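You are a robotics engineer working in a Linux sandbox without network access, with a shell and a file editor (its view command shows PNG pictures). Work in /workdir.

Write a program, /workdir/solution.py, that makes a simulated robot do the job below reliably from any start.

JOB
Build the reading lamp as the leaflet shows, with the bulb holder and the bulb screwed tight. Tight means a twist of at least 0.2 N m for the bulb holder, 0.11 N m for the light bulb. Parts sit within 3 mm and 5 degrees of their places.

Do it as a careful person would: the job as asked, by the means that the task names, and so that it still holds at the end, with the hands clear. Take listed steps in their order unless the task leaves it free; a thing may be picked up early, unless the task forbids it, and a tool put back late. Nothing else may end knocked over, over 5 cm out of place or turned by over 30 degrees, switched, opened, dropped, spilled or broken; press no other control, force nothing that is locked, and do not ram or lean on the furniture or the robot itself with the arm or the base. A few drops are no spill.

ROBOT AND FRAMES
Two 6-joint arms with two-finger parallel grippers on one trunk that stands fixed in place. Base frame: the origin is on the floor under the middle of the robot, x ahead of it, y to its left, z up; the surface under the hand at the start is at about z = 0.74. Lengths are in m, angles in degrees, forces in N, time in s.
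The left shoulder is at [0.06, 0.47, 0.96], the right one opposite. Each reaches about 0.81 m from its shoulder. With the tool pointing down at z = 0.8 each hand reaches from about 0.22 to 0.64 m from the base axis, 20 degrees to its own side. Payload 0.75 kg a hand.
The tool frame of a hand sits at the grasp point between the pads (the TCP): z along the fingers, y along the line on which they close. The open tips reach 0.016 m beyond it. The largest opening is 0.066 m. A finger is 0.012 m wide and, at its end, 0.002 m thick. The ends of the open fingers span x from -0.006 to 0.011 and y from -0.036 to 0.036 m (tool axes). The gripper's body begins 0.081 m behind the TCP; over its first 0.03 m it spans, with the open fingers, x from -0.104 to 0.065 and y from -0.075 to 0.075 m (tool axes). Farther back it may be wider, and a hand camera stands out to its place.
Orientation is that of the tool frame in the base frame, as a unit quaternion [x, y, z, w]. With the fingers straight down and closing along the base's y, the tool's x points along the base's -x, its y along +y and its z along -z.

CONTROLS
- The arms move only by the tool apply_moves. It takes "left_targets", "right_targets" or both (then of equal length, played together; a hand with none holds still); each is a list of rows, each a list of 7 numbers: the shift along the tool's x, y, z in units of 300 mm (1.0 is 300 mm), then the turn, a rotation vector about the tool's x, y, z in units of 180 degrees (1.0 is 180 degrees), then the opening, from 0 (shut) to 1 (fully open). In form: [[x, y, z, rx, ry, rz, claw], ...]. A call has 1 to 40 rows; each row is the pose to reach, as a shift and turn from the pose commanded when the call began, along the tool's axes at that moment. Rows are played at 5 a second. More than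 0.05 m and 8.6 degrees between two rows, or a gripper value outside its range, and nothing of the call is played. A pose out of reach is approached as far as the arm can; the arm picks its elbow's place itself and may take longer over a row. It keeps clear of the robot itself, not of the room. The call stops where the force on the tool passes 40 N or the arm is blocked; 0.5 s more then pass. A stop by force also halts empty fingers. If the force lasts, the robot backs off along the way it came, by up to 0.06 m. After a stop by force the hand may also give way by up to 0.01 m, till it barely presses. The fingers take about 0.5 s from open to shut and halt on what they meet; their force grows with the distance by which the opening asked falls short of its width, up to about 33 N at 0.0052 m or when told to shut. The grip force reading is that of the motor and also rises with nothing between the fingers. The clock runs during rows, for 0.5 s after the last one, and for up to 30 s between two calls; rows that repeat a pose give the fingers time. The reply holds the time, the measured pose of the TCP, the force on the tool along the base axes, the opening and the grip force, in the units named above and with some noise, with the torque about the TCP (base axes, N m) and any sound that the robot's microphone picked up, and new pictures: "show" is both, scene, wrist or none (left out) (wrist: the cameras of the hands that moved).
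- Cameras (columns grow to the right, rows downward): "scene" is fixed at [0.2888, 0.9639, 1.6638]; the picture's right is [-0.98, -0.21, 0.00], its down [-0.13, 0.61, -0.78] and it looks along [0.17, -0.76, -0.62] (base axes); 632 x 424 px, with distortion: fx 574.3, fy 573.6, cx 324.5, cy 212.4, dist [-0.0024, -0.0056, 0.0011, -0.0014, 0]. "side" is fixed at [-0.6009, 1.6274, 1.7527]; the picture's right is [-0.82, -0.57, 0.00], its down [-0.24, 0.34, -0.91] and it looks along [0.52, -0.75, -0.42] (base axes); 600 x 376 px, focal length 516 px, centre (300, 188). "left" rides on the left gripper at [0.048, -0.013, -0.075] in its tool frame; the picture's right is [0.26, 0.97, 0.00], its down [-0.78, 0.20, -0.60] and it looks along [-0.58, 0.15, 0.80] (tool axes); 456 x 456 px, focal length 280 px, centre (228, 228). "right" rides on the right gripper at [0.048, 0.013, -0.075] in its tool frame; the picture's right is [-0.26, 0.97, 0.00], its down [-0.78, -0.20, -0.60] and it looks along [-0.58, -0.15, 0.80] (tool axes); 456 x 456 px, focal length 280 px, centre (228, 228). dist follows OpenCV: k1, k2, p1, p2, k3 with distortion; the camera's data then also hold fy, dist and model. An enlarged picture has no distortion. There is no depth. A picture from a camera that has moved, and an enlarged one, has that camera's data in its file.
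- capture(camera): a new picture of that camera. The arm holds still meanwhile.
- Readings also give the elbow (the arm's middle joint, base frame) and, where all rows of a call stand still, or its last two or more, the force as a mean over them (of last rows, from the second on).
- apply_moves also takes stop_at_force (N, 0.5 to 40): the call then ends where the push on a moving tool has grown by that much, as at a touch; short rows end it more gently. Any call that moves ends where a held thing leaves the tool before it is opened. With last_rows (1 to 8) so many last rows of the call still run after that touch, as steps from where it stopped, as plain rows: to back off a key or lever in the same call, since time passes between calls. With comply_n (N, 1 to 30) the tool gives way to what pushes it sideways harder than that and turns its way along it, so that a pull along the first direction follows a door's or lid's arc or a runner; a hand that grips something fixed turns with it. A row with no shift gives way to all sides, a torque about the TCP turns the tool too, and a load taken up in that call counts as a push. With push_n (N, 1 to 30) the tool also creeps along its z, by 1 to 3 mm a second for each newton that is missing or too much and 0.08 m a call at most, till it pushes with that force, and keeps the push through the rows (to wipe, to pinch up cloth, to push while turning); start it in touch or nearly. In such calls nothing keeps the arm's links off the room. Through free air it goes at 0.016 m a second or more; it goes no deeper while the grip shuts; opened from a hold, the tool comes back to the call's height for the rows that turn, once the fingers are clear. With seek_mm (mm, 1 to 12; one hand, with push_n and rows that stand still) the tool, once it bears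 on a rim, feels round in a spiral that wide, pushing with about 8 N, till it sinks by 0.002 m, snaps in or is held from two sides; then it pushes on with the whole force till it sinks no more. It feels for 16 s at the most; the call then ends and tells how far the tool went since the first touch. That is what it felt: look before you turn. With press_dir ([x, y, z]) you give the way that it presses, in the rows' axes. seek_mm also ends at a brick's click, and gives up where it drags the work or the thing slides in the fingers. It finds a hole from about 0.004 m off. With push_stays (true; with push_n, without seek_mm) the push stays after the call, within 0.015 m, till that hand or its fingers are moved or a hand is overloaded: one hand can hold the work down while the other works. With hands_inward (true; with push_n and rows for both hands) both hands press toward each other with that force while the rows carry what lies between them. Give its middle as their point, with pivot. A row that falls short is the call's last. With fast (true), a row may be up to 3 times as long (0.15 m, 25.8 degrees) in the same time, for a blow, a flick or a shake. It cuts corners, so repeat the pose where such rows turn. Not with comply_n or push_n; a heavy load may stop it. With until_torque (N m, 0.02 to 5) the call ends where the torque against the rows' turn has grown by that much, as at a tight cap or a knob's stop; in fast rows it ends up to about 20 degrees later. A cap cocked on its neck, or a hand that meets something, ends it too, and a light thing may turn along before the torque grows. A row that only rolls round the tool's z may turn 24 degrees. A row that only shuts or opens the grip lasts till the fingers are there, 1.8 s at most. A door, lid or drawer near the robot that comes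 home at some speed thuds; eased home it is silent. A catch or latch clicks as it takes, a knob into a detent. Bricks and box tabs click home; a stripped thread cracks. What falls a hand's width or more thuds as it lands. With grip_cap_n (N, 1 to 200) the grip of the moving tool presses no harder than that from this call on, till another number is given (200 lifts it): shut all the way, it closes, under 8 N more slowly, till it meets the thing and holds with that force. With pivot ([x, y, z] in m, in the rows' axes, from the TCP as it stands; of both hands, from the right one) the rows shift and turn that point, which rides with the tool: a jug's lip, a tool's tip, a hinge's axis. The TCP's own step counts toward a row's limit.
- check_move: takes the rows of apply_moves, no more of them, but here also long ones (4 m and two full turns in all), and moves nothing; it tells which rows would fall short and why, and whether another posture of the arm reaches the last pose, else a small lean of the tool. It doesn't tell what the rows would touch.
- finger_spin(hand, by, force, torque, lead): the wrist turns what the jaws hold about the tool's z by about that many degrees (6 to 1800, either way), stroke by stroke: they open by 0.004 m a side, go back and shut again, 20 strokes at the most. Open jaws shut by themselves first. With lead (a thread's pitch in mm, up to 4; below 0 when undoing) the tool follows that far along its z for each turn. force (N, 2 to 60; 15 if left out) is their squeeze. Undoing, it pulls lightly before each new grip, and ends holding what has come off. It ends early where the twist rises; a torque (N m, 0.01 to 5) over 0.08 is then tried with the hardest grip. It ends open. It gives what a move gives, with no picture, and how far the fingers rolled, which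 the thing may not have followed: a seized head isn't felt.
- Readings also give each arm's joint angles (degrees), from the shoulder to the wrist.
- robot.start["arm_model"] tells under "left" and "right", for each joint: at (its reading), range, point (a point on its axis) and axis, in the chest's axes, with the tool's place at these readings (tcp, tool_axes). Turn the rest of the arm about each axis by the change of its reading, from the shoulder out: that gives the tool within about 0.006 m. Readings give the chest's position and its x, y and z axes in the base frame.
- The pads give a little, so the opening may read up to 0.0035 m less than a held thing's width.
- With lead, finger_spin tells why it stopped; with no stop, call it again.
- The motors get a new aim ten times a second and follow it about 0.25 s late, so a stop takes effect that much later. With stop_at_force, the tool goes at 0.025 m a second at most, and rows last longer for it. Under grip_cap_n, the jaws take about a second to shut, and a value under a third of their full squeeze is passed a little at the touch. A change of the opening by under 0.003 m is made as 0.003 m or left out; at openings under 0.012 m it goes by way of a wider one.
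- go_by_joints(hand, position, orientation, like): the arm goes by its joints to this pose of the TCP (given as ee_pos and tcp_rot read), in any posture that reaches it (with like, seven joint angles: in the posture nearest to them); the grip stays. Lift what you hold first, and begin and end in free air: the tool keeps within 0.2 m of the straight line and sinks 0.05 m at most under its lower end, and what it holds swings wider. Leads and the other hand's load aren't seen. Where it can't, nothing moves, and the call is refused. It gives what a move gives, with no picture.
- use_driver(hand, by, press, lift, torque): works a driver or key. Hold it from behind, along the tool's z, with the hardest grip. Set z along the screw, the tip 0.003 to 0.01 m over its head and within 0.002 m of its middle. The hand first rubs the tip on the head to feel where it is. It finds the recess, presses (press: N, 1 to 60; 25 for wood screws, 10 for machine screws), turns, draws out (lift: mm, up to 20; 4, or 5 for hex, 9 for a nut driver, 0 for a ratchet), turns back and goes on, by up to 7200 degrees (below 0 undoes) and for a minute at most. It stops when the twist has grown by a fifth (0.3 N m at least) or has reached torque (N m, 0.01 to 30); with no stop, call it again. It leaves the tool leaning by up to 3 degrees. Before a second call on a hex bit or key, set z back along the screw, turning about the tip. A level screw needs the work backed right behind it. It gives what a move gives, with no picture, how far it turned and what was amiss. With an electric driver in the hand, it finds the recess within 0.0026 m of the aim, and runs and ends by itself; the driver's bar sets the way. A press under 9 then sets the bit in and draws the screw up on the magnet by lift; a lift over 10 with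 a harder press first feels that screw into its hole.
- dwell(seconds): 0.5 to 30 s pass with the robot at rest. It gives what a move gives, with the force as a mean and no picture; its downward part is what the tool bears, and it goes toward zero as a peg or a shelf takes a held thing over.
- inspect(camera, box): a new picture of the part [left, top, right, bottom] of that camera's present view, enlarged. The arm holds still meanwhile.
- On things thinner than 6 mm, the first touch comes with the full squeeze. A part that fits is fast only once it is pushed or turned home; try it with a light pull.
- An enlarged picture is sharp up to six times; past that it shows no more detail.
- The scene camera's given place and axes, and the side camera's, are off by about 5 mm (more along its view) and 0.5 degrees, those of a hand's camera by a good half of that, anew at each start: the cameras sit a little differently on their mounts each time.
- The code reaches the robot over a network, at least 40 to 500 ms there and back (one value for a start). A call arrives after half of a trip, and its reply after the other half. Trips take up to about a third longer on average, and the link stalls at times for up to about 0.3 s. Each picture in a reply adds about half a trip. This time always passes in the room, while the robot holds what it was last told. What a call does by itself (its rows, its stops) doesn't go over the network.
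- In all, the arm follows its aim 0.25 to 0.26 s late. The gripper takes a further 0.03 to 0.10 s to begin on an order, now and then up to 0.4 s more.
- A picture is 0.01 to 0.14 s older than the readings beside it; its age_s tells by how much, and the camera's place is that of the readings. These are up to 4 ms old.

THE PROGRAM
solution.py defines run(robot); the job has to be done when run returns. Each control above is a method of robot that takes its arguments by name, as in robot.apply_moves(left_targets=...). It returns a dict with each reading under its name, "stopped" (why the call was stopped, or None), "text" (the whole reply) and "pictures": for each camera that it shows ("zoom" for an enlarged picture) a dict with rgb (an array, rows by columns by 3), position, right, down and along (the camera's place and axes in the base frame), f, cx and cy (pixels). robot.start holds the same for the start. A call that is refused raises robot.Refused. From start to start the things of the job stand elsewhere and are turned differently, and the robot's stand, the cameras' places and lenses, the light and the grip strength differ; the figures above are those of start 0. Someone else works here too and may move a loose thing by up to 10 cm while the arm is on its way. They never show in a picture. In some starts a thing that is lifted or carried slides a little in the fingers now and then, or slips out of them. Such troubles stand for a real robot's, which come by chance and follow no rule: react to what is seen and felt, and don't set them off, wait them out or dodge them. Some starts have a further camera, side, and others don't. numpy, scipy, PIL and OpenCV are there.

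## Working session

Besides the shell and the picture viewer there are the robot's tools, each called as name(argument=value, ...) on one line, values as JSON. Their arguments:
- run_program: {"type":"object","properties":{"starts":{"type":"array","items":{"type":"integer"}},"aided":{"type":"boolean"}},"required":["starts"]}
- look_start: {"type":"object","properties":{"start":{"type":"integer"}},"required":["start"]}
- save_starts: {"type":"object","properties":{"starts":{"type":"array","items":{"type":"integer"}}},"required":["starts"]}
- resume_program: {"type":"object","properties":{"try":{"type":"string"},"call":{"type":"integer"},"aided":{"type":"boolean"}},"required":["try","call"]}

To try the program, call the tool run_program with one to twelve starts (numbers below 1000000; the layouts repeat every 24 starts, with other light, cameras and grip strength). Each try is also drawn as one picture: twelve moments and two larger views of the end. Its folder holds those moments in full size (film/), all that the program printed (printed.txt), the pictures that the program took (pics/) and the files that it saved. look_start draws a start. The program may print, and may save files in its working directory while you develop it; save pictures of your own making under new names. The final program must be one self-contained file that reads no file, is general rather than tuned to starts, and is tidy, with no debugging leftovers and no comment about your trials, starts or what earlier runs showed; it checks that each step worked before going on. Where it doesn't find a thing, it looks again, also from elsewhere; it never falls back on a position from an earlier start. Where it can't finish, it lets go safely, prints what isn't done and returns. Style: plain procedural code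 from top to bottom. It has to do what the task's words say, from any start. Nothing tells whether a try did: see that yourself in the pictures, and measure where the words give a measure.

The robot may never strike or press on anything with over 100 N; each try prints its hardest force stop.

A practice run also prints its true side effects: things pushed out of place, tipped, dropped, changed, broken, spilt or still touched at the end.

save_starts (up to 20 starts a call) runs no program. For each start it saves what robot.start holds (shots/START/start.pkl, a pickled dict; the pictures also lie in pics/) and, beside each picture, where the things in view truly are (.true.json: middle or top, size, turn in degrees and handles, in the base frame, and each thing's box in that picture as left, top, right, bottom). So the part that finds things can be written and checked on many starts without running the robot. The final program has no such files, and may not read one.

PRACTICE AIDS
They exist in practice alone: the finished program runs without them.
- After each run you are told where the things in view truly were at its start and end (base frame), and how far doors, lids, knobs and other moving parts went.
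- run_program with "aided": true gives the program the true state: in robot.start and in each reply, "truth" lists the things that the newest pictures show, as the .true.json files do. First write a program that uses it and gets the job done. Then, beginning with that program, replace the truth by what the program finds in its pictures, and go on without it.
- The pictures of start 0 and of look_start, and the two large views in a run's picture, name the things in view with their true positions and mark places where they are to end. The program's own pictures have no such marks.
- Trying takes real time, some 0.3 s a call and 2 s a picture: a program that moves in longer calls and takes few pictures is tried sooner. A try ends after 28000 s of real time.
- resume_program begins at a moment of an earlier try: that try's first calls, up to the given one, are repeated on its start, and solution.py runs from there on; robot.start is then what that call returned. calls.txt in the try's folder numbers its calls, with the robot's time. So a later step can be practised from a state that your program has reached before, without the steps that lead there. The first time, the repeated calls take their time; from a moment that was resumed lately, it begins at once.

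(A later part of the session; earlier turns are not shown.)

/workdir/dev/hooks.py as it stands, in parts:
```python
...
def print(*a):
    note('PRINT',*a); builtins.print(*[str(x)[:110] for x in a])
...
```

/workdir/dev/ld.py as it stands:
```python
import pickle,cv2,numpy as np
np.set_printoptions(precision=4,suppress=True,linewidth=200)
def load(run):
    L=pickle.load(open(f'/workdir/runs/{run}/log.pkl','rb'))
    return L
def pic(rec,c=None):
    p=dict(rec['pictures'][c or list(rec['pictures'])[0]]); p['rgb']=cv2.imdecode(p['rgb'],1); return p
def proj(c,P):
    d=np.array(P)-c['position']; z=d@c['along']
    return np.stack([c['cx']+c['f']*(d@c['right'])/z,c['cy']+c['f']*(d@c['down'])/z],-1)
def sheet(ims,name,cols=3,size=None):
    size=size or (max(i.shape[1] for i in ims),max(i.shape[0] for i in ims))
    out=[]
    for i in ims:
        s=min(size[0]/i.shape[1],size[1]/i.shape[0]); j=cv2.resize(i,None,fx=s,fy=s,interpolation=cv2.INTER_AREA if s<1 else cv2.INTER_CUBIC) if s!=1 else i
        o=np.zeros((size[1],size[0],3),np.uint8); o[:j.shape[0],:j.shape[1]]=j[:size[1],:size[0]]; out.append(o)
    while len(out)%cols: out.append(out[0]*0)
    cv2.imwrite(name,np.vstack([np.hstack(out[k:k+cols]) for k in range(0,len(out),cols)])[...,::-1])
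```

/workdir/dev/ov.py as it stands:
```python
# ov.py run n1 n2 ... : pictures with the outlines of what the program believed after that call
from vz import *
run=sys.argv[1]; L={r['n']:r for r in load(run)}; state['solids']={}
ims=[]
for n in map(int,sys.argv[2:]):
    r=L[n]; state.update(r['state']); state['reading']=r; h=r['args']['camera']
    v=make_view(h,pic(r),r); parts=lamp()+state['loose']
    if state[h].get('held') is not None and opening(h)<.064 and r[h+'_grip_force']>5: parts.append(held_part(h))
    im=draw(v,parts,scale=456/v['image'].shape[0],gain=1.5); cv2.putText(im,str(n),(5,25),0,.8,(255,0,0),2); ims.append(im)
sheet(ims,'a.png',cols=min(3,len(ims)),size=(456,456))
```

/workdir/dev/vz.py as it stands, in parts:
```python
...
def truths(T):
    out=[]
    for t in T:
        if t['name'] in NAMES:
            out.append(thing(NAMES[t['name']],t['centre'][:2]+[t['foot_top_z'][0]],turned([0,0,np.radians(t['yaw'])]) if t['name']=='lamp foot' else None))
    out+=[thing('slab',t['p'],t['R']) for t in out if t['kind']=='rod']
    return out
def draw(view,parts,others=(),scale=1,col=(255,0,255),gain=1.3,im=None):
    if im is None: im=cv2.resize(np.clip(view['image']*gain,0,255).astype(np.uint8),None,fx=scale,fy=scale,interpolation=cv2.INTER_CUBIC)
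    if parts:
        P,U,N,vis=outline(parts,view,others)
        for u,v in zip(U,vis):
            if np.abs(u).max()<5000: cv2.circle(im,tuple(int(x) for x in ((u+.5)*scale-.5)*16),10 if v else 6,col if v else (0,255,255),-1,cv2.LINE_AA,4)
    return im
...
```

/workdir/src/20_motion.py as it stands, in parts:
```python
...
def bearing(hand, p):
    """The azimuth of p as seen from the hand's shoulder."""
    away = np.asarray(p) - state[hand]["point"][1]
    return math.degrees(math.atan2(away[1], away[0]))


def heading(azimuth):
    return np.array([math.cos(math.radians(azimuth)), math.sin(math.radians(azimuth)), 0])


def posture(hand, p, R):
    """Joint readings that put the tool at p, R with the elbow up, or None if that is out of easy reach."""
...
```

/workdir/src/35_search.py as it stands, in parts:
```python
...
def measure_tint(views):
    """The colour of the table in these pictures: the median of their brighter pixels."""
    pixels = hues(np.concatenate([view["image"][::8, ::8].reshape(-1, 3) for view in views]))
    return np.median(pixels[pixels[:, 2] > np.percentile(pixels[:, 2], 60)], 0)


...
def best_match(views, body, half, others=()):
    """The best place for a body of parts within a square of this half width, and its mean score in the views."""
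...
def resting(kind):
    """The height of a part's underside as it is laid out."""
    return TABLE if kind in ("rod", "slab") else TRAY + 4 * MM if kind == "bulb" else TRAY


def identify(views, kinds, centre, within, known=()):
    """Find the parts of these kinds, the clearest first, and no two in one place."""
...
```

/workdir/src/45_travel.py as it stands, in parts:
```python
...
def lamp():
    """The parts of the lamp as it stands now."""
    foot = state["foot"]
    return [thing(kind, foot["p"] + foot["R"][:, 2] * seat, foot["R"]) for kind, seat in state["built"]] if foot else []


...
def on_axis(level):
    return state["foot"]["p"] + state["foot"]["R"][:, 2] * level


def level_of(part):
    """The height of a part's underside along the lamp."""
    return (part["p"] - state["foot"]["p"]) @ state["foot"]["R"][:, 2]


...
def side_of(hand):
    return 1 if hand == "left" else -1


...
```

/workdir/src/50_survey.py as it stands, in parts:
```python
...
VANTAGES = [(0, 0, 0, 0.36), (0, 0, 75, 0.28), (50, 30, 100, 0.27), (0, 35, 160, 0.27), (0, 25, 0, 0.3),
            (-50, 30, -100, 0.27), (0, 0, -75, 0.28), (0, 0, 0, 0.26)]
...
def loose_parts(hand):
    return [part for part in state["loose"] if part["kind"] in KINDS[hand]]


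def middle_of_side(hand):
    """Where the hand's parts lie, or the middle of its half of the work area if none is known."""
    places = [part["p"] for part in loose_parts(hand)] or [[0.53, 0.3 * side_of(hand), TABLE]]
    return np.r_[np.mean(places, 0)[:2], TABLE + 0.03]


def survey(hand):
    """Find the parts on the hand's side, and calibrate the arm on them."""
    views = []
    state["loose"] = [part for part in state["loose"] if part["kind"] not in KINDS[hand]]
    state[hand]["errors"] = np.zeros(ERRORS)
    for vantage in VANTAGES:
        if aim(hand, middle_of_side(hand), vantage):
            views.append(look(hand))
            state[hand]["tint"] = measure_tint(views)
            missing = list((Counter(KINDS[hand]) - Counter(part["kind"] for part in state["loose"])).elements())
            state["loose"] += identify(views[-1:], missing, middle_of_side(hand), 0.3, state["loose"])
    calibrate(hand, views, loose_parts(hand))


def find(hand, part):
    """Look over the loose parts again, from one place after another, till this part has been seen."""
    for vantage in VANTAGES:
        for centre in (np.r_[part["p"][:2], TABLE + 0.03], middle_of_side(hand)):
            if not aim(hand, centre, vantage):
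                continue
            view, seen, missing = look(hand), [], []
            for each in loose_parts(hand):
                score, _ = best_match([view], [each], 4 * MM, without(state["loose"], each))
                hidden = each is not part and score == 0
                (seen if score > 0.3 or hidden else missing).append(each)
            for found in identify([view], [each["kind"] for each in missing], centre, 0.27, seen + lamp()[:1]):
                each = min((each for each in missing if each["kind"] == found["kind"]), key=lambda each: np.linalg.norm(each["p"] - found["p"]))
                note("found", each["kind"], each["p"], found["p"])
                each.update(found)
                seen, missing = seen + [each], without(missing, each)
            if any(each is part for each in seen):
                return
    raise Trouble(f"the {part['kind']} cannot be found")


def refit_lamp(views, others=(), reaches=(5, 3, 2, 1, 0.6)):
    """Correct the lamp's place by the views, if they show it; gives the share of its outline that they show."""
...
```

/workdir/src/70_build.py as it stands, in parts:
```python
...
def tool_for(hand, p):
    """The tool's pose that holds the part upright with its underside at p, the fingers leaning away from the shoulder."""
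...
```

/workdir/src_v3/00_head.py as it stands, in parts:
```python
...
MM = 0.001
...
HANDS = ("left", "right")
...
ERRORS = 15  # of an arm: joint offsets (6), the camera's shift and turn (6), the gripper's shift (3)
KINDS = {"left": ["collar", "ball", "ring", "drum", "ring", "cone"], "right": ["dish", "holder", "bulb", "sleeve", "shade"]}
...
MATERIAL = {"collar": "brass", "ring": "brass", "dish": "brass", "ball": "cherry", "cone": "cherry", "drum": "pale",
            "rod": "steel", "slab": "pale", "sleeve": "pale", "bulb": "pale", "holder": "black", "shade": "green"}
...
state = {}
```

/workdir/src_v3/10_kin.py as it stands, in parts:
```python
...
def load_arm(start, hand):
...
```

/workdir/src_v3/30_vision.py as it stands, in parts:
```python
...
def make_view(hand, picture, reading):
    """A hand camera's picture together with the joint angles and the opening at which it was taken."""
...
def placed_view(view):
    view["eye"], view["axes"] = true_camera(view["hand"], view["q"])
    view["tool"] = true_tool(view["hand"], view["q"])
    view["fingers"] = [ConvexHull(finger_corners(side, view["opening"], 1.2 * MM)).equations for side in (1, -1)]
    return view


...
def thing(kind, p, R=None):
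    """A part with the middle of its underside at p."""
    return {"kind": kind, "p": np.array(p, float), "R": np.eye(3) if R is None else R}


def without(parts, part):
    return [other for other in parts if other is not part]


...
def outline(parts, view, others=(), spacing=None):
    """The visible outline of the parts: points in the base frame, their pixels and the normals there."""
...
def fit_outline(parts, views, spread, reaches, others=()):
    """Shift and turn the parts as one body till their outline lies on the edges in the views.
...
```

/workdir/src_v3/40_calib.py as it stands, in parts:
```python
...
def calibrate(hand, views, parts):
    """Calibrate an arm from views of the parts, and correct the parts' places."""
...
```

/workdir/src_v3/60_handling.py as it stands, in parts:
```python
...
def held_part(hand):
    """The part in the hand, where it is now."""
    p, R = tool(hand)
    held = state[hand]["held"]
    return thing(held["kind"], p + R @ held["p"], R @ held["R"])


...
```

```bash
cd /workdir; grep -n -B3 -A12 "MISHAP" runs/032_start15/notes.txt | head -90; grep -n "^18[3-9] \|^19[0-2] " runs/032_start15/calls.txt | cut -c1-400; head -c 600 runs/032_start15/calls.txt
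```

```text
66-  #181 lamp 0.7494 [ 0.2981 -0.0864  0.9072] [0.3478 0.2002]
67-  #185 in 0.0118 0.013
68-  #186 PRINT Looking again, as the left arm fell short.
69:  #186 MISHAP drum held 0.0426 [ 0.2965 -0.0778  0.88  ] t 351.2
70-  #188 TRUE {'name': 'marble drum', 'centre': [0.294, -0.082, 0.908], 'yaw': -52.0, 'tilt': 3, 'foot_top_z': [0.894, 0.922]}
71-  #188 TRUE {'name': 'lamp foot', 'centre': [0.293, -0.085, 0.824], 'yaw': -57.0, 'tilt': 1, 'foot_top_z': [0.74, 0.909]}
72-  #192 lamp found [ 0.2965 -0.0836  0.7363]
73-  #194 lamp found [ 0.2962 -0.0837  0.7382]
74-  #197 held drum 0.7745 [ 0.0021 -0.0032  0.0009] tilt [-1.6995  7.357 ] 0.0423
75-  #197 lamp 0.8098 [ 0.2976 -0.0874  0.9557]
76-  #199 held drum 0.7011 [0.0003 0.0002 0.0001] tilt [ 0.46   -0.6121] 0.0423
77-  #199 lamp 0.7102 [ 0.2963 -0.0853  0.9067] [0.3005 0.1615]
78-  #201 held drum 0.7083 [ 0.0001 -0.0001  0.0001] tilt [ 0.5522 -0.0785] 0.0423
79-  #201 lamp 0.8179 [ 0.2959 -0.0848  0.9071] [0.5364 0.0485]
80-  #204 in 0.0185 0.013
81-  #205 down 0.001 0.0007
--
191-  #717 lamp 0.7393 [ 0.2961 -0.0815  1.018 ]
192-  #719 held shade 0.5706 [-0.0011 -0.0014  0.0015] tilt [0.565  1.1099] 0.0192
193-  #726 shade 0.0024
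194:  #730 MISHAP shade empty 0.066 [ 0.2801 -0.1039  1.0648] t 1160.0
195-  #733 TRUE {'name': 'lamp shade', 'centre': [0.294, -0.084, 0.991], 'yaw': 48.0, 'tilt': 0, 'foot_top_z': [0.963, 1.02]}
196-  #733 TRUE {'name': 'lamp foot', 'centre': [0.294, -0.084, 0.823], 'yaw': -58.0, 'tilt': 0, 'foot_top_z': [0.74, 0.907]}
197-  #735 lamp found [ 0.297  -0.0815  0.7363]
198-  #737 lamp found [ 0.2973 -0.0823  0.7369]
199-  #737 on lamp shade 0.7745 [-0.0015 -0.0015  0.0021] [-0.2151 -0.3148]
200-  #738 PRINT The lamp is built.
183:183 343.6 s apply_moves
184:184 345.3 s apply_moves
185:185 348.3 s apply_moves
186:186 351.2 s apply_moves
187:187 353.7 s apply_moves
188:188 353.7 s capture
189:189 355.3 s go_by_joints
190:190 357.0 s go_by_joints
191:191 359.5 s go_by_joints
192:192 359.6 s capture
1 1.8 s go_by_joints
2 3.3 s go_by_joints
3 4.9 s go_by_joints
4 4.9 s capture
5 11.7 s go_by_joints
6 11.8 s capture
7 13.7 s go_by_joints
8 13.7 s capture
9 16.5 s go_by_joints
10 16.6 s capture
11 19.6 s go_by_joints
12 19.6 s capture
13 21.3 s go_by_joints
14 21.4 s capture
15 22.9 s go_by_joints
16 23.0 s capture
17 33.2 s go_by_joints
18 34.8 s go_by_joints
19 34.9 s capture
20 41.9 s go_by_joints
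21 42.0 s capture
22 43.7 s go_by_joints
23 43.8 s capture
24 46.5 s go_by_joints
25 46.5 s capture
26 49.5 s go_by_joints
27 49.5 s capture
28 51.0 s go_by_joints
29 51.1 s capture
30 52.8 s g
```

```bash
cd /workdir/dev; python3 - <<'E'
from ld import *
L=load('032_start15')
for r in L:
    if 183<=r['n']<=187:
        print(r['n'],r['tag'],r['left_ee_pos'],r['left_wrist_force'],r['left_joint angles']); print('   ',' | '.join(l for l in r['text'].split('\n') if not l.startswith(('left_','right_','chest','t:','left joints','right joints')))[:600])
E
python3 ov.py 032_start8 268; grep -n "lamp 0\.[0-4]\|PRINT" ../runs/032_start8/notes.txt
```

```text
183 apply_moves [0.2781, -0.0933, 0.9344] [-0.9, 1.9, -2.4] [68.7, 25.8, 0.0, 95.0, 3.4, 5.0, -9.3]
    
184 apply_moves [0.279, -0.0937, 0.9355] [2.7, -3.5, -1.3] [68.7, 25.7, 0.0, 94.9, 0.4, 4.7, -6.2]
    
185 apply_moves [0.2791, -0.0929, 0.9201] [-2.5, 6.2, 0.3] [68.7, 27.2, 0.0, 96.0, -2.2, 2.1, -3.6]
    
186 apply_moves [0.2783, -0.0888, 0.8839] [2.3, -4.7, 4.2] [68.7, 30.5, 0.0, 97.4, 11.5, -0.9, -17.8]
    left hand out of reach, approached as far as the arm can: row 10 (row 10: the arm can't take that pose from this posture; short by 0.005 m and 1.0 degrees)
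187 apply_moves [0.2773, -0.0871, 0.9214] [2.1, -9.1, -2.6] [69.3, 26.3, 0.0, 94.3, -10.8, 9.3, 5.0]
    
95:  #268 lamp 0.3036 [ 0.3163 -0.097   0.9545]
96:  #268 PRINT Looking again, as the lamp is no longer where it was seen.
103:  #277 lamp 0.2922 [ 0.3133 -0.0982  0.9548]
104:  #277 PRINT Looking again, as the lamp is no longer where it was seen.
111:  #286 lamp 0.28 [ 0.3133 -0.0979  0.9549]
112:  #286 PRINT Looking again, as the lamp is no longer where it was seen.
122:  #326 lamp 0.2855 [ 0.3133 -0.0984  0.9546]
123:  #326 PRINT Looking again, as the lamp is no longer where it was seen.
130:  #335 lamp 0.3162 [ 0.3166 -0.1007  0.954 ]
131:  #335 PRINT Looking again, as the lamp is no longer where it was seen.
138:  #344 lamp 0.2958 [ 0.3134 -0.0979  0.955 ]
139:  #344 PRINT Looking again, as the lamp is no longer where it was seen.
149:  #382 lamp 0.4726 [ 0.3198 -0.0996  0.9544]
151:  #384 lamp 0.4859 [ 0.3208 -0.0999  0.9025] [-0.1445  0.3597]
233:  #820 PRINT The lamp is built.
```

View /workdir/dev/a.png

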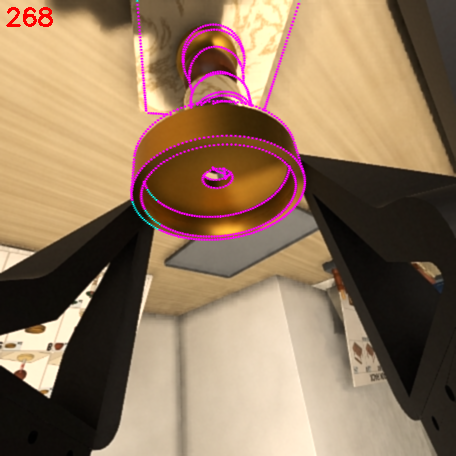

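```bash
cd /workdir; sed -n 55,68p runs/032_start15/notes.txt; cd dev; python3 - <<'E'
from ld import *
import glob,os
for run in sorted(glob.glob('../runs/032_*')):
    L=load(os.path.basename(run))
    out=[]
    for h in ('left','right'):
        q=np.array([r[h+'_joint angles'] for r in L if r['tag']=='apply_moves' and r.get('state',{}).get(h,{}).get('held') is not None])
        if len(q): out.append((h,np.abs(q[:,5]).min().round(1), np.percentile(np.abs(q[:,5]),[10,50]).round(1), np.abs(q[:,4]).max()))
    print(run,out)
E
```

```text
  #162 lamp 0.6551 [ 0.298  -0.0868  0.9057] [0.6292 0.0525]
  #164 held drum 0.7308 [0.0003 0.0003 0.0001] tilt [ 0.8373 -0.5311] 0.0435
  #164 lamp 0.6413 [ 0.2988 -0.0878  0.9048] [0.7667 0.0063]
  #169 in 0.0031 0.013
  #171 held drum 0.6455 [-0.004   0.006   0.0028] tilt [  7.5778 -16.9024] 0.0432
  #171 lamp 0.656 [ 0.298  -0.0867  0.9057] [0.6665 0.0644]
  #174 in -0.0025 0.013
  #176 held drum 0.6981 [-0.0005  0.0001  0.0005] tilt [ 1.5172 -2.3508] 0.0432
  #176 lamp 0.7568 [ 0.298  -0.0871  0.9062] [0.4101 0.2138]
  #179 in -0.0023 0.013
  #181 held drum 0.7306 [-0.0002  0.001   0.0001] tilt [ 1.3275 -2.2064] 0.0432
  #181 lamp 0.7494 [ 0.2981 -0.0864  0.9072] [0.3478 0.2002]
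  #185 in 0.0118 0.013
  #186 PRINT Looking again, as the left arm fell short.
../runs/032_start14 [('left', np.float64(7.6), array([19. , 42.7]), np.float64(3.4)), ('right', np.float64(11.4), array([72. , 76.2]), np.float64(4.5))]
../runs/032_start15 [('left', np.float64(0.9), array([ 8.3, 36.7]), np.float64(11.5)), ('right', np.float64(9.7), array([68.8, 73.5]), np.float64(1.8))]
../runs/032_start16 [('left', np.float64(8.3), array([19.8, 46.7]), np.float64(3.8)), ('right', np.float64(6.1), array([71.9, 72.7]), np.float64(2.6))]
../runs/032_start17 [('left', np.float64(7.4), array([18.5, 46.2]), np.float64(2.1)), ('right', np.float64(5.1), array([66.6, 72.3]), np.float64(2.2))]
../runs/032_start18 [('left', np.float64(9.8), array([22.4, 46.2]), np.float64(5.0)), ('right', np.float64(7.3), array([70.3, 72.4]), np.float64(2.3))]
../runs/032_start19 [('left', np.float64(6.5), array([ 8.8, 34. ]), np.float64(5.4))]
../runs/032_start20 [('left', np.float64(6.2), array([19.7, 44.9]), np.float64(4.8)), ('right', np.float64(7.8), array([69.2, 75.3]), np.float64(2.9))]
../runs/032_start21 [('left', np.float64(11.7), array([23.6, 46.5]), np.float64(1.5)), ('right', np.float64(6.5), array([71.8, 72.5]), np.float64(2.1))]
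../runs/032_start22 [('left', np.float64(10.2), array([20.7, 46. ]), np.float64(2.5)), ('right', np.float64(4.4), array([65.8, 72. ]), np.float64(4.6))]
../runs/032_start23 [('left', np.float64(12.5), array([26.9, 51. ]), np.float64(1.5)), ('right', np.float64(4.2), array([60.5, 72.3]), np.float64(3.1))]
../runs/032_start3 [('left', np.float64(10.6), array([22.8, 47.4]), np.float64(0.9)), ('right', np.float64(7.4), array([62.2, 72.7]), np.float64(1.6))]
../runs/032_start8 [('left', np.float64(9.2), array([21.1, 50.1]), np.float64(5.1)), ('right', np.float64(0.5), array([35.9, 69.5]), np.float64(8.2))]
```

```bash
cd /workdir; sed -n 44,58p runs/032_start15/notes.txt; cd dev; python3 ov.py 032_start15 158 160 162 164 171 181; grep -h " in " ../runs/032_*/notes.txt | awk '{printf "%s/%s ",$3,$4}'
```

```text
  #135 lamp 0.726 [ 0.2979 -0.0864  0.9061] [0.5529 0.0702]
  #138 in 0.017 0.013
  #139 down 0.001 0.0003
  #143 on lamp ring 0.7962 [-0.0006 -0.      0.0002] [-0.164   0.2034]
  #143 ===== drum
  #147 refit drum 0.6499 0.7856 [0.6554 0.1805 0.7472] [-0.0008 -0.0001  0.0012]
  #149 refit drum 0.5304 0.6267 [0.6553 0.1806 0.7474] [-0.0001  0.0001  0.0002]
  #157 held drum 0.6694 [ 0.0007  0.0011 -0.0004] tilt [ 0.0766 -0.0328] 0.0435
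  #160 held drum 0.7438 [-0.0004  0.0002 -0.0003] tilt [ 1.3331 -1.3434] 0.0435
  #160 lamp 0.7362 [ 0.2983 -0.0873  0.9551]
  #162 held drum 0.7419 [ 0.0003 -0.0001  0.0003] tilt [ 0.4737 -0.0808] 0.0435
  #162 lamp 0.6551 [ 0.298  -0.0868  0.9057] [0.6292 0.0525]
  #164 held drum 0.7308 [0.0003 0.0003 0.0001] tilt [ 0.8373 -0.5311] 0.0435
  #164 lamp 0.6413 [ 0.2988 -0.0878  0.9048] [0.7667 0.0063]
  #169 in 0.0031 0.013
0.0147/0.013 0.0153/0.013 0.0158/0.013 Looking/again, 0.0155/0.013 0.0153/0.013 0.0144/0.013 0.0157/0.013 0.0067/0.007 0.0046/0.0055 0.0104/0.01 0.016/0.013 0.0155/0.013 0.017/0.013 0.0031/0.013 -0.0025/0.013 -0.0023/0.013 0.0118/0.013 0.0185/0.013 0.0168/0.013 0.0155/0.013 0.0156/0.013 0.0064/0.007 0.0033/0.0055 0.0093/0.01 0.0151/0.013 0.0155/0.013 0.0161/0.013 0.0171/0.013 0.0158/0.013 0.0128/0.013 0.0147/0.013 0.0066/0.007 0.0037/0.0055 0.0103/0.01 0.0165/0.013 0.0166/0.013 0.0157/0.013 0.0174/0.013 0.0166/0.013 0.0149/0.013 0.016/0.013 0.0064/0.007 0.0043/0.0055 0.0096/0.01 0.0164/0.013 0.0152/0.013 0.0164/0.013 0.0167/0.013 0.0148/0.013 0.0156/0.013 0.0154/0.013 0.0067/0.007 0.0062/0.0055 0.0117/0.01 0.0159/0.013 Stopped,/as 0.0164/0.013 0.017/0.013 0.0148/0.013 0.0168/0.013 0.0176/0.013 0.0141/0.013 0.0162/0.013 0.0063/0.007 0.0034/0.0055 0.0097/0.01 0.016/0.013 0.0162/0.013 0.016/0.013 0.0168/0.013 0.0166/0.013 0.0149/0.013 0.016/0.013 0.0064/0.007 0.0062/0.0055 0.0116/0.01 0.0167/0.013 0.0171/0.013 0.0156/0.013 0.0172/0.013 0.015/0.013 0.014/0.013 0.0158/0.013 0.0062/0.007 0.0035/0.0055 0.0091/0.01 0.0168/0.013 0.0147/0.013 0.0152/0.013 0.0173/0.013 0.017/0.013 0.0139/0.013 0.0154/0.013 Looking/again, 0.0064/0.007 0.0039/0.0055 0.0101/0.01 0.0171/0.013 0.0146/0.013 0.017/0.013 0.0173/0.013 0.0158/0.013 0.0147/0.013 0.0168/0.013 0.0065/0.007 0.0041/0.0055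 0.0105/0.01 0.016/0.013 0.0165/0.013 0.0165/0.013 0.0181/0.013 0.0151/0.013 0.0171/0.013 0.0135/0.013 0.0066/0.007 0.0049/0.0055 0.0101/0.01 Traceback (most recent call last):
  File "/workdir/dev/ov.py", line 6, in <module>
    r=L[n]; state.update(r['state']); state['reading']=r; h=r['args']['camera']
                                                            ~~~~~~~~~^^^^^^^^^^
KeyError: 'camera'
```

View /workdir/dev/a.png

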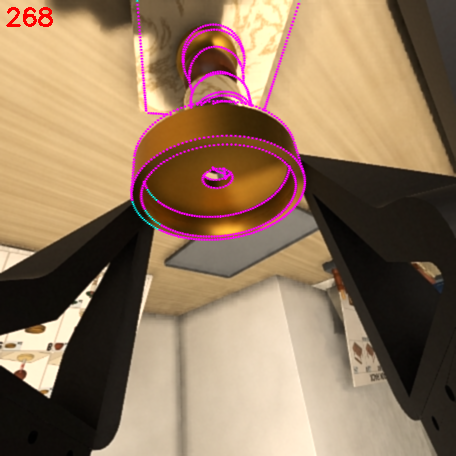

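```bash
cd /workdir/dev; python3 ov.py 032_start15 160 162 164 171 176 181; python3 - <<'E'
from vz import *
L={r['n']:r for r in load('032_start15')}; state['solids']={}
for n in range(162,187):
    r=L[n]; state.update(r['state']); state['reading']=r
    hp=held_part('left'); 
    print(n,r['tag'],((hp['p']-on_axis(level_of(hp)))*1000).round(1),round(level_of(hp)*1000,1),r['left_wrist_force'],r['left_joint angles'])
E
```

```text
162 inspect [ 0.3 -0.8 -0. ] 199.2 [3.4, -10.1, 1.1] [68.9, 31.9, 0.0, 67.6, -3.4, 49.1, -2.7]
163 apply_moves [-1.   1.5  0. ] 175.7 [1.4, -1.7, -2.3] [68.9, 32.6, 0.0, 70.6, -3.2, 45.9, -2.7]
164 inspect [-1.5  2.8  0. ] 176.7 [1.4, -1.7, -2.3] [68.9, 32.6, 0.0, 70.6, -3.2, 45.9, -2.7]
165 apply_moves [-0.9  1.1  0. ] 167.8 [2.9, -5.6, -1.0] [68.8, 33.5, 0.0, 70.9, -3.0, 44.7, -2.9]
166 apply_moves [-0.4 -0.4  0. ] 171.1 [2.8, -5.4, -0.6] [68.8, 33.4, 0.0, 70.5, -2.6, 44.9, -3.2]
167 apply_moves [-0.7 -0.2  0. ] 170.3 [1.9, -6.6, -1.0] [68.8, 33.4, 0.0, 70.7, -2.7, 44.7, -3.1]
168 apply_moves [ 0.2 -0.4 -0. ] 170.9 [0.8, 0.1, -1.6] [68.8, 33.3, 0.0, 70.8, -2.9, 44.4, -3.0]
169 apply_moves [ 0.3 -1.5 -0. ] 163.9 [0.5, -0.3, 2.0] [68.9, 33.5, 0.0, 72.2, -3.1, 42.1, -2.6]
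170 apply_moves [-0.2  1.9  0. ] 177.1 [1.0, -1.3, -2.4] [68.7, 32.8, 0.0, 70.3, -2.8, 45.9, -3.1]
171 inspect [-3.4  6.7  0. ] 179.0 [1.0, -1.3, -2.4] [68.7, 32.8, 0.0, 70.3, -2.8, 45.9, -3.1]
172 apply_moves [-0.9  1.   0. ] 169.7 [0.0, 0.0, -0.7] [68.5, 26.6, 0.0, 90.8, 0.3, 13.2, -6.1]
173 apply_moves [-0.4  0.2  0. ] 170.8 [-1.7, 1.7, -2.1] [68.6, 26.6, 0.0, 90.6, 0.0, 13.3, -5.8]
174 apply_moves [ 1.9 -3.6 -0. ] 169.5 [1.0, -1.2, 7.9] [68.7, 27.0, 0.0, 91.4, -1.3, 10.0, -4.3]
175 apply_moves [ 0.7  1.3 -0. ] 175.8 [-1.1, 3.0, -3.4] [68.5, 26.2, 0.0, 90.0, -0.6, 14.6, -5.4]
176 inspect [ 0.2  1.7 -0. ] 175.8 [-1.1, 3.0, -3.4] [68.5, 26.2, 0.0, 90.0, -0.6, 14.6, -5.4]
177 apply_moves [ 0.7 -0.1 -0. ] 170.0 [0.9, -2.4, -1.5] [68.5, 26.5, 0.0, 92.4, 0.7, 9.4, -6.5]
178 apply_moves [ 1.   0.3 -0. ] 170.0 [0.2, 0.6, -2.7] [68.5, 26.5, 0.0, 92.4, 0.1, 9.5, -6.4]
179 apply_moves [ 3.1 -3.7 -0. ] 169.3 [-1.1, 1.4, 3.7] [68.5, 26.9, 0.0, 93.0, 0.9, 6.3, -6.8]
180 apply_moves [ 0.2  0.5 -0. ] 177.7 [1.2, -3.5, -2.4] [68.5, 25.6, 0.0, 92.2, 0.6, 10.3, -6.7]
181 inspect [-0.1  0.8 -0. ] 176.8 [1.2, -3.5, -2.4] [68.5, 25.6, 0.0, 92.2, 0.6, 10.3, -6.7]
182 apply_moves [-3.2  2.4  0. ] 167.1 [-3.3, 5.1, -2.9] [68.7, 25.7, 0.0, 95.4, 3.5, 4.9, -9.5]
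183 apply_moves [-2.5  0.6  0. ] 169.7 [-0.9, 1.9, -2.4] [68.7, 25.8, 0.0, 95.0, 3.4, 5.0, -9.3]
184 apply_moves [-1.1  0.3  0. ] 170.7 [2.7, -3.5, -1.3] [68.7, 25.7, 0.0, 94.9, 0.4, 4.7, -6.2]
185 apply_moves [-0.1  1.5 -0. ] 155.2 [-2.5, 6.2, 0.3] [68.7, 27.2, 0.0, 96.0, -2.2, 2.1, -3.6]
186 apply_moves [-0.9  6.3 -0. ] 119.0 [2.3, -4.7, 4.2] [68.7, 30.5, 0.0, 97.4, 11.5, -0.9, -17.8]
```

View /workdir/dev/a.png

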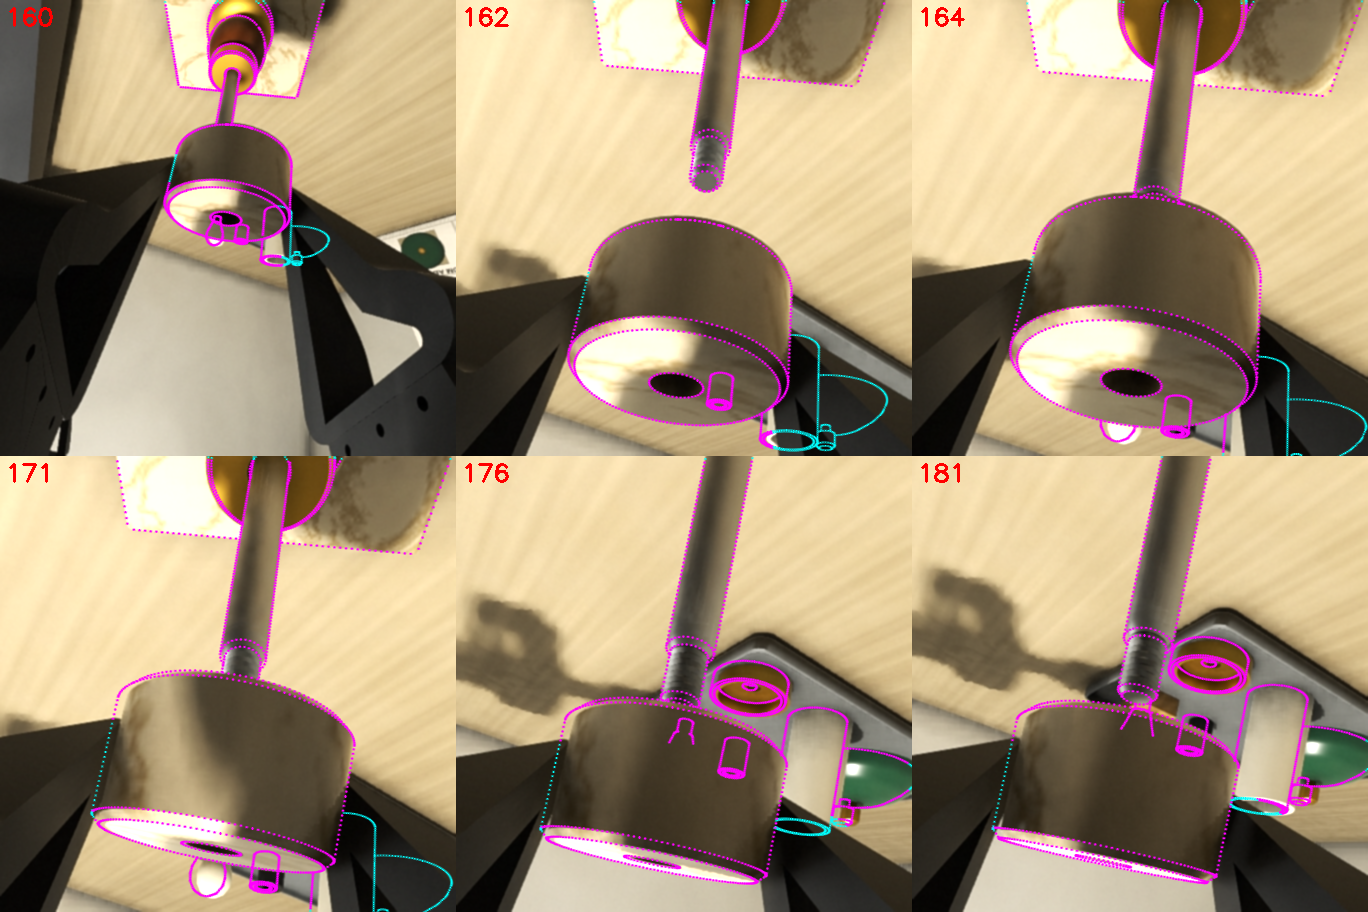

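```bash
cd /workdir; cp -r src src_v4; cd dev; cat > t37.py <<'E'
# share of each kind at each surveyed place
from vz import *
import glob,os,time
from scipy.optimize import linear_sum_assignment
def survey_views(L,hand):
    caps=[r for r in L if r['tag']=='capture' and r['args'].get('camera')==hand and r['state']['foot'] is None]
    if hand=='right':
        # stop at the last view before the foot search
        out=[]
        for r in caps:
            if out and r['n']-out[-1]['n']>2 and len(out)>=6: break
            out.append(r)
        caps=out
    return caps
for run in sys.argv[1:]:
    L=load(run); T=truths(json.load(open(glob.glob(f'/workdir/shots/{int(run.split("start")[1])%24}/pics/*scene*.true.json')[0]))['things']) if 0 else None
    for hand in HANDS:
        caps=survey_views(L,hand); state['solids']={}; state.update(caps[-1]['state'])
        views=[make_view(hand,pic(r),r) for r in caps]
        parts=loose_parts(hand); kinds=sorted(set(KINDS[hand])); t=time.time()
        print(run,hand,len(views),kinds)
        for part in parts:
            row=[]
            for k in kinds:
                if MATERIAL[k]!=MATERIAL[part['kind']]: row.append('     -    '); continue
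                g=thing(k,np.r_[part['p'][:2],resting(k)])
                sc,_=best_match(views,[g],3*MM,without(parts,part))
                _,sh=fit_outline([g],views,[3*MM,3*MM,MM,1e-5,1e-5,1e-5],np.array([4,2.5,1.5,1])*MM,without(parts,part))
                row.append('%s%.2f/%.2f'%('*' if k==part['kind'] else ' ',sc,sh))
            print('   %-7s'%part['kind'],part['p'][:2].round(3),*row)
E
time python3 t37.py 032_start19 032_start14 032_start8
```

```text
032_start19 left 8 ['ball', 'collar', 'cone', 'drum', 'ring']
   ring    [0.451 0.204]      -      0.21/0.19      -          -     *0.85/0.61
   ring    [0.548 0.295]      -      0.21/0.23      -          -     *0.83/0.71
   ball    [0.449 0.294] *0.39/0.30      -      0.68/0.79      -          -    
   cone    [0.652 0.297]  0.54/0.49      -     *0.44/0.42      -          -    
   collar  [0.55  0.206]      -     *0.82/0.88      -          -      0.10/0.24
   drum    [0.649 0.208]      -          -          -     *0.71/0.73      -    
032_start19 right 8 ['bulb', 'dish', 'holder', 'shade', 'sleeve']
   bulb    [ 0.469 -0.389] *0.81/0.87      -          -          -      0.13/0.22
   dish    [ 0.457 -0.289]      -     *0.76/0.76      -          -          -    
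   sleeve  [ 0.537 -0.287]  0.04/0.16      -          -          -     *0.71/0.72
   shade   [ 0.651 -0.335]      -          -          -     *0.58/0.71      -    
   holder  [ 0.534 -0.387]      -          -     *0.48/0.65      -          -    
032_start14 left 7 ['ball', 'collar', 'cone', 'drum', 'ring']
   ring    [0.463 0.164]      -      0.23/0.17      -          -     *0.85/0.69
   ring    [0.554 0.261]      -      0.19/0.23      -          -     *0.84/0.72
   cone    [0.455 0.253]  0.40/0.32      -     *0.63/0.88      -          -    
   ball    [0.653 0.27 ] *0.59/0.68      -      0.37/0.40      -          -    
   drum    [0.661 0.18 ]      -          -          -     *0.73/0.76      -    
   collar  [0.562 0.172]      -     *0.82/0.92      -          -      0.14/0.29
032_start14 right 8 ['bulb', 'dish', 'holder', 'shade', 'sleeve']
   dish    [ 0.466 -0.303]      -     *0.77/0.77      -          -          -    
   bulb    [ 0.474 -0.404] *0.76/0.83      -          -          -      0.11/0.19
   sleeve  [ 0.546 -0.304]  0.04/0.09      -          -          -     *0.70/0.79
   holder  [ 0.54  -0.404]      -          -     *0.68/0.72      -          -    
   shade   [ 0.659 -0.356]      -          -          -     *0.55/0.81      -    
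032_start8 left 8 ['ball', 'collar', 'cone', 'drum', 'ring']
   ring    [0.455 0.158]      -      0.22/0.16      -          -     *0.86/0.65
   ring    [0.548 0.255]      -      0.19/0.25      -          -     *0.83/0.75
   collar  [0.555 0.165]      -     *0.82/0.90      -          -      0.11/0.28
   drum    [0.655 0.172]      -          -          -     *0.74/0.72      -    
   ball    [0.648 0.263] *0.58/0.64      -      0.30/0.37      -          -    
   cone    [0.448 0.247]  0.36/0.31      -     *0.62/0.79      -          -    
032_start8 right 8 ['bulb', 'dish', 'holder', 'shade', 'sleeve']
   dish    [ 0.441 -0.332]      -     *0.77/0.80      -          -          -    
   bulb    [ 0.458 -0.43 ] *0.75/0.90      -          -          -      0.11/0.22
   holder  [ 0.523 -0.425]      -          -     *0.54/0.71      -          -    
   shade   [ 0.636 -0.366]      -          -          -     *0.59/0.72      -    
   sleeve  [ 0.519 -0.326]  0.05/0.16      -          -          -     *0.69/0.73
real	0m10.384s
user	0m10.345s
sys	0m0.192s
```

```bash
cd /workdir; python3 - <<'E'
import re
p='src/50_survey.py'; s=open(p).read()
old=s[s.index('def survey(hand):'):s.index('def find(hand, part):')]
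new='''def survey(hand):
    """Find the parts on the hand's side, calibrate the arm on them, and tell them apart by all the views together."""
    views, elsewhere = [], [part for part in state["loose"] if part["kind"] not in KINDS[hand]]
    state["loose"], state[hand]["errors"] = list(elsewhere), np.zeros(ERRORS)
    for vantage in VANTAGES:
        if aim(hand, middle_of_side(hand), vantage):
            views.append(look(hand))
            state[hand]["tint"] = measure_tint(views)
            missing = list((Counter(KINDS[hand]) - Counter(part["kind"] for part in state["loose"])).elements())
            state["loose"] += identify(views[-1:], missing, middle_of_side(hand), 0.3, state["loose"])
    calibrate(hand, views, loose_parts(hand))
    state["loose"] = elsewhere + identify(views, KINDS[hand], middle_of_side(hand), 0.2, elsewhere)
    calibrate(hand, views, loose_parts(hand))


'''
open(p,'w').write(s.replace(old,new))
E
cd dev; cat > t38.py <<'E'
# replay of the survey on logged pictures
from vz import *
import json,time
def survey_views(L,hand):
    caps=[r for r in L if r['tag']=='capture' and r['args'].get('camera')==hand and r['state']['foot'] is None]
    out=[]
    for r in caps:
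        if out and r['n']-out[-1]['n']>2 and len(out)>=6: break
        out.append(r)
    return out
def note(*a):
    if a[0] in HANDS: print('     ',a[1].round(2),a[2],a[4])
for run in sys.argv[1:]:
    L=load(run); s=int(run.split('start')[1])
    T=truths(json.load(open(glob.glob(f'/workdir/shots/{s%24}/pics/*scene*.true.json')[0]))['things'])
    state.update(solids={},sightings=[],loose=[],foot=None); 
    for h in HANDS: state[h]=load_arm(L[0]['start'],h)
    for hand in HANDS:
        caps=survey_views(L,hand); it=iter(caps); n=[len(caps)]
        def aim(*a): n[0]-=1; return n[0]>=0
        def look(h): r=next(it); return make_view(h,pic(r),r)
        t=time.time(); survey(hand)
        d=[(p['kind'],int(1000*min(np.linalg.norm((p['p']-x['p'])[:2]) for x in T if x['kind']==p['kind']))) for p in loose_parts(hand)]
        print(run,hand,len(caps),'OK' if len(d)==len(KINDS[hand]) and max(x for _,x in d)<45 else 'BAD',d,round(time.time()-t),flush=True)
E
(OMP_NUM_THREADS=1 python3 t38.py $(cd ../runs; ls -d 032_*) > o1.txt 2>&1 &); OMP_NUM_THREADS=1 timeout 570 python3 t38.py $(cd ../runs; ls -d 029_*) > o2.txt 2>&1; cat o1.txt | cut -c1-150 | head -40; grep -c OK o1.txt o2.txt; grep BAD o1.txt o2.txt
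```

```text
Traceback (most recent call last):
  File "/workdir/dev/t38.py", line 22, in <module>
    t=time.time(); survey(hand)
                   ~~~~~~^^^^^^
  File "/workdir/src/50_survey.py", line 37, in survey
    if aim(hand, middle_of_side(hand), vantage):
       ~~~^^^^^^^^^^^^^^^^^^^^^^^^^^^^^^^^^^^^^
  File "/workdir/src/50_survey.py", line 16, in aim
    if posture(hand, p, R) is None or p[2] < 0.91 or clearance(p, R, FULL_OPEN, obstacles()) < 0.03:
                                                                                ~~~~~~~~~^^
  File "/workdir/src/45_travel.py", line 23, in obstacles
    return state["loose"] + lamp() + unconfirmed()
                                     ~~~~~~~~~~~^^
  File "/workdir/src/45_travel.py", line 17, in unconfirmed
    kinds = [kind for kind, _ in steps_left()]
                                 ~~~~~~~~~~^^
  File "/workdir/src/45_travel.py", line 12, in steps_left
    return STEPS[len(state["built"]) - 2:]
                     ~~~~~^^^^^^^^^
KeyError: 'built'
o1.txt:0
o2.txt:0
```

```bash
cd /workdir/dev; sed -i 's/        t=time.time(); survey(hand)/        G.update(aim=aim,look=look,note=note); t=time.time(); survey(hand)/' t38.py
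(OMP_NUM_THREADS=1 python3 t38.py $(cd ../runs; ls -d 032_*) > o1.txt 2>&1 &); OMP_NUM_THREADS=1 timeout 570 python3 t38.py $(cd ../runs; ls -d 029_*) > o2.txt 2>&1; cat o1.txt | cut -c1-170 | head -40; grep -c OK o1.txt o2.txt; grep BAD o1.txt o2.txt
```

```text
      [0.18 0.26] [-0.01  0.19 -0.14  0.95  1.76 -3.08] 6
      [0.15 0.28] [ 0.    0.16 -0.13  0.9   1.74 -3.19] 6
032_start14 left 7 OK [('ring', 7), ('ring', 6), ('collar', 7), ('drum', 8), ('cone', 7), ('ball', 8)] 38
      [0.21 0.4 ] [ 0.   -0.51  0.42 -1.93 -2.94 -1.04] 5
      [0.21 0.39] [ 0.   -0.52  0.43 -1.93 -2.94 -1.04] 5
032_start14 right 8 OK [('dish', 10), ('bulb', 9), ('sleeve', 11), ('holder', 10), ('shade', 12)] 41
      [0.15 0.34] [-0.02  0.09 -0.33  3.68  2.1   2.35] 6
      [0.17 0.35] [-0.    0.16 -0.4   3.68  2.16  2.33] 6
032_start15 left 7 OK [('ring', 16), ('ring', 16), ('collar', 17), ('drum', 18), ('cone', 14), ('ball', 17)] 43
      [0.22 0.48] [-0.   -0.04 -0.05  0.59 -0.25  1.73] 5
      [0.22 0.49] [-0.   -0.05 -0.04  0.59 -0.25  1.73] 5
032_start15 right 8 OK [('bulb', 3), ('sleeve', 3), ('dish', 3), ('holder', 4), ('shade', 3)] 38
      [0.2 0.4] [ 0.02  0.29 -0.18 -3.15 -0.68  1.01] 6
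      [0.2  0.39] [ 0.    0.3  -0.19 -3.15 -0.68  1.01] 6
032_start16 left 8 OK [('ring', 11), ('collar', 12), ('ring', 11), ('drum', 13), ('cone', 10), ('ball', 12)] 44
      [0.19 0.31] [ 0.   -0.5   0.6  -0.38  0.38  0.49] 5
      [0.19 0.3 ] [ 0.   -0.5   0.6  -0.38  0.38  0.49] 5
032_start16 right 8 OK [('bulb', 2), ('dish', 1), ('sleeve', 3), ('holder', 3), ('shade', 4)] 41
      [0.19 0.53] [ 0.01  0.07 -0.03 -1.31  1.26 -1.34] 6
      [0.19 0.54] [ 0.    0.07 -0.03 -1.31  1.26 -1.34] 6
032_start17 left 7 OK [('ring', 3), ('ring', 4), ('collar', 4), ('drum', 5), ('cone', 3), ('ball', 6)] 44
      [0.19 0.38] [-0.   -0.4   0.28  0.08  0.51 -5.21] 5
      [0.19 0.38] [-0.   -0.4   0.28  0.08  0.51 -5.21] 5
032_start17 right 8 OK [('bulb', 3), ('dish', 2), ('sleeve', 3), ('holder', 3), ('shade', 3)] 48
      [0.17 0.32] [ 0.01  0.23 -0.1  -2.96 -0.34 -0.38] 6
      [0.16 0.32] [ 0.    0.23 -0.1  -2.96 -0.33 -0.38] 6
032_start18 left 8 OK [('ring', 10), ('collar', 10), ('ring', 9), ('cone', 9), ('drum', 12), ('ball', 12)] 53
      [0.17 0.31] [ 0.    0.2  -0.58 -0.32  0.69  3.17] 5
      [0.17 0.31] [ 0.    0.2  -0.58 -0.32  0.69  3.17] 5
032_start18 right 8 OK [('bulb', 1), ('sleeve', 2), ('dish', 2), ('holder', 2), ('shade', 2)] 47
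      [0.2  0.89] [ 0.03  0.68 -0.34 -5.25  0.38  2.76] 6
      [0.14 0.33] [-0.    0.71 -0.37 -5.22  0.4   2.58] 6
032_start19 left 8 OK [('ring', 16), ('ring', 16), ('collar', 18), ('cone', 14), ('drum', 20), ('ball', 19)] 51
      [0.24 0.46] [-0.01  0.09 -0.41  3.78 -0.67 -0.11] 5
      [0.23 0.45] [-0.    0.09 -0.41  3.78 -0.68 -0.11] 5
032_start19 right 8 OK [('bulb', 11), ('sleeve', 12), ('dish', 11), ('shade', 15), ('holder', 13)] 49
o1.txt:12
o2.txt:11
```

```bash
cd /workdir/dev; cat > t39.py <<'E'
from vz import *
L={r['n']:r for r in load('032_start8')}; state['solids']={}
r=L[268]; state.update(r['state']); state['reading']=r; hand='right'
v=make_view(hand,pic(r),r)
print(state['foot']['p'], L[267]['state']['foot']['p'])
state['foot']=L[267]['state']['foot']
hp=held_part(hand)
f0=dict(state['foot'])
sc,body=best_match([v],lamp(),12*MM,[hp]); print(sc,body[0]['p']-f0['p'])
state['foot']=body[0]; print(refit_lamp([v],[hp],(5,3,2,1,.6)),state['foot']['p']-f0['p'])
state['foot']=f0
ims=[]
for back,aside in ((.05,0),(.04,.04),(.03,.05),(.02,.06),(.0,.06),(.03,-.05)):
    az=bearing(hand,f0['p'])
    p,R=tool_for(hand,on_axis(.217)-heading(az)*back+heading(az+90*side_of(hand))*aside)
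    q=posture(hand,p,R); w=placed_view({**v,'q':q}); held=thing('dish',p+R@state[hand]['held']['p'],R@state[hand]['held']['R'])
    w['image']=w['image']*0+60
    print(back,aside,[int(outline([x],w,[*without(lamp(),x),held])[3].sum()) for x in lamp()], np.degrees(q).round())
    ims.append(draw(w,[*lamp(),held]))
sheet(ims,'a.png')
E
python3 t39.py; grep -c OK o1.txt o2.txt; grep BAD o1.txt o2.txt
```

```text
[ 0.3165 -0.0974  0.7375] [ 0.3116 -0.0961  0.7387]
0.1429398202737536 [ 0.0086 -0.0051  0.    ]
0.8388294577598572 [ 0.009  -0.0054 -0.0025]
0.05 0 [0, 89, 81, 53, 13, 140, 21, 35] [ 59.  -4. 115.  -1.  42.  -3.]
0.04 0.04 [57, 84, 27, 28, 9, 145, 19, 125] [ 52.  -2. 112.   3.  42. -12.]
0.03 0.05 [68, 67, 14, 15, 0, 122, 17, 167] [ 50.   0. 110.   4.  43. -14.]
0.02 0.06 [68, 53, 4, 6, 0, 54, 8, 149] [ 49.   2. 107.   5.  43. -15.]
0.0 0.06 [68, 38, 0, 0, 0, 16, 0, 108] [ 50.   6. 103.   4.  44. -15.]
0.03 -0.05 [19, 83, 56, 53, 11, 145, 21, 105] [ 67.  -0. 110.  -6.  42.   9.]
o1.txt:12
o2.txt:11
```

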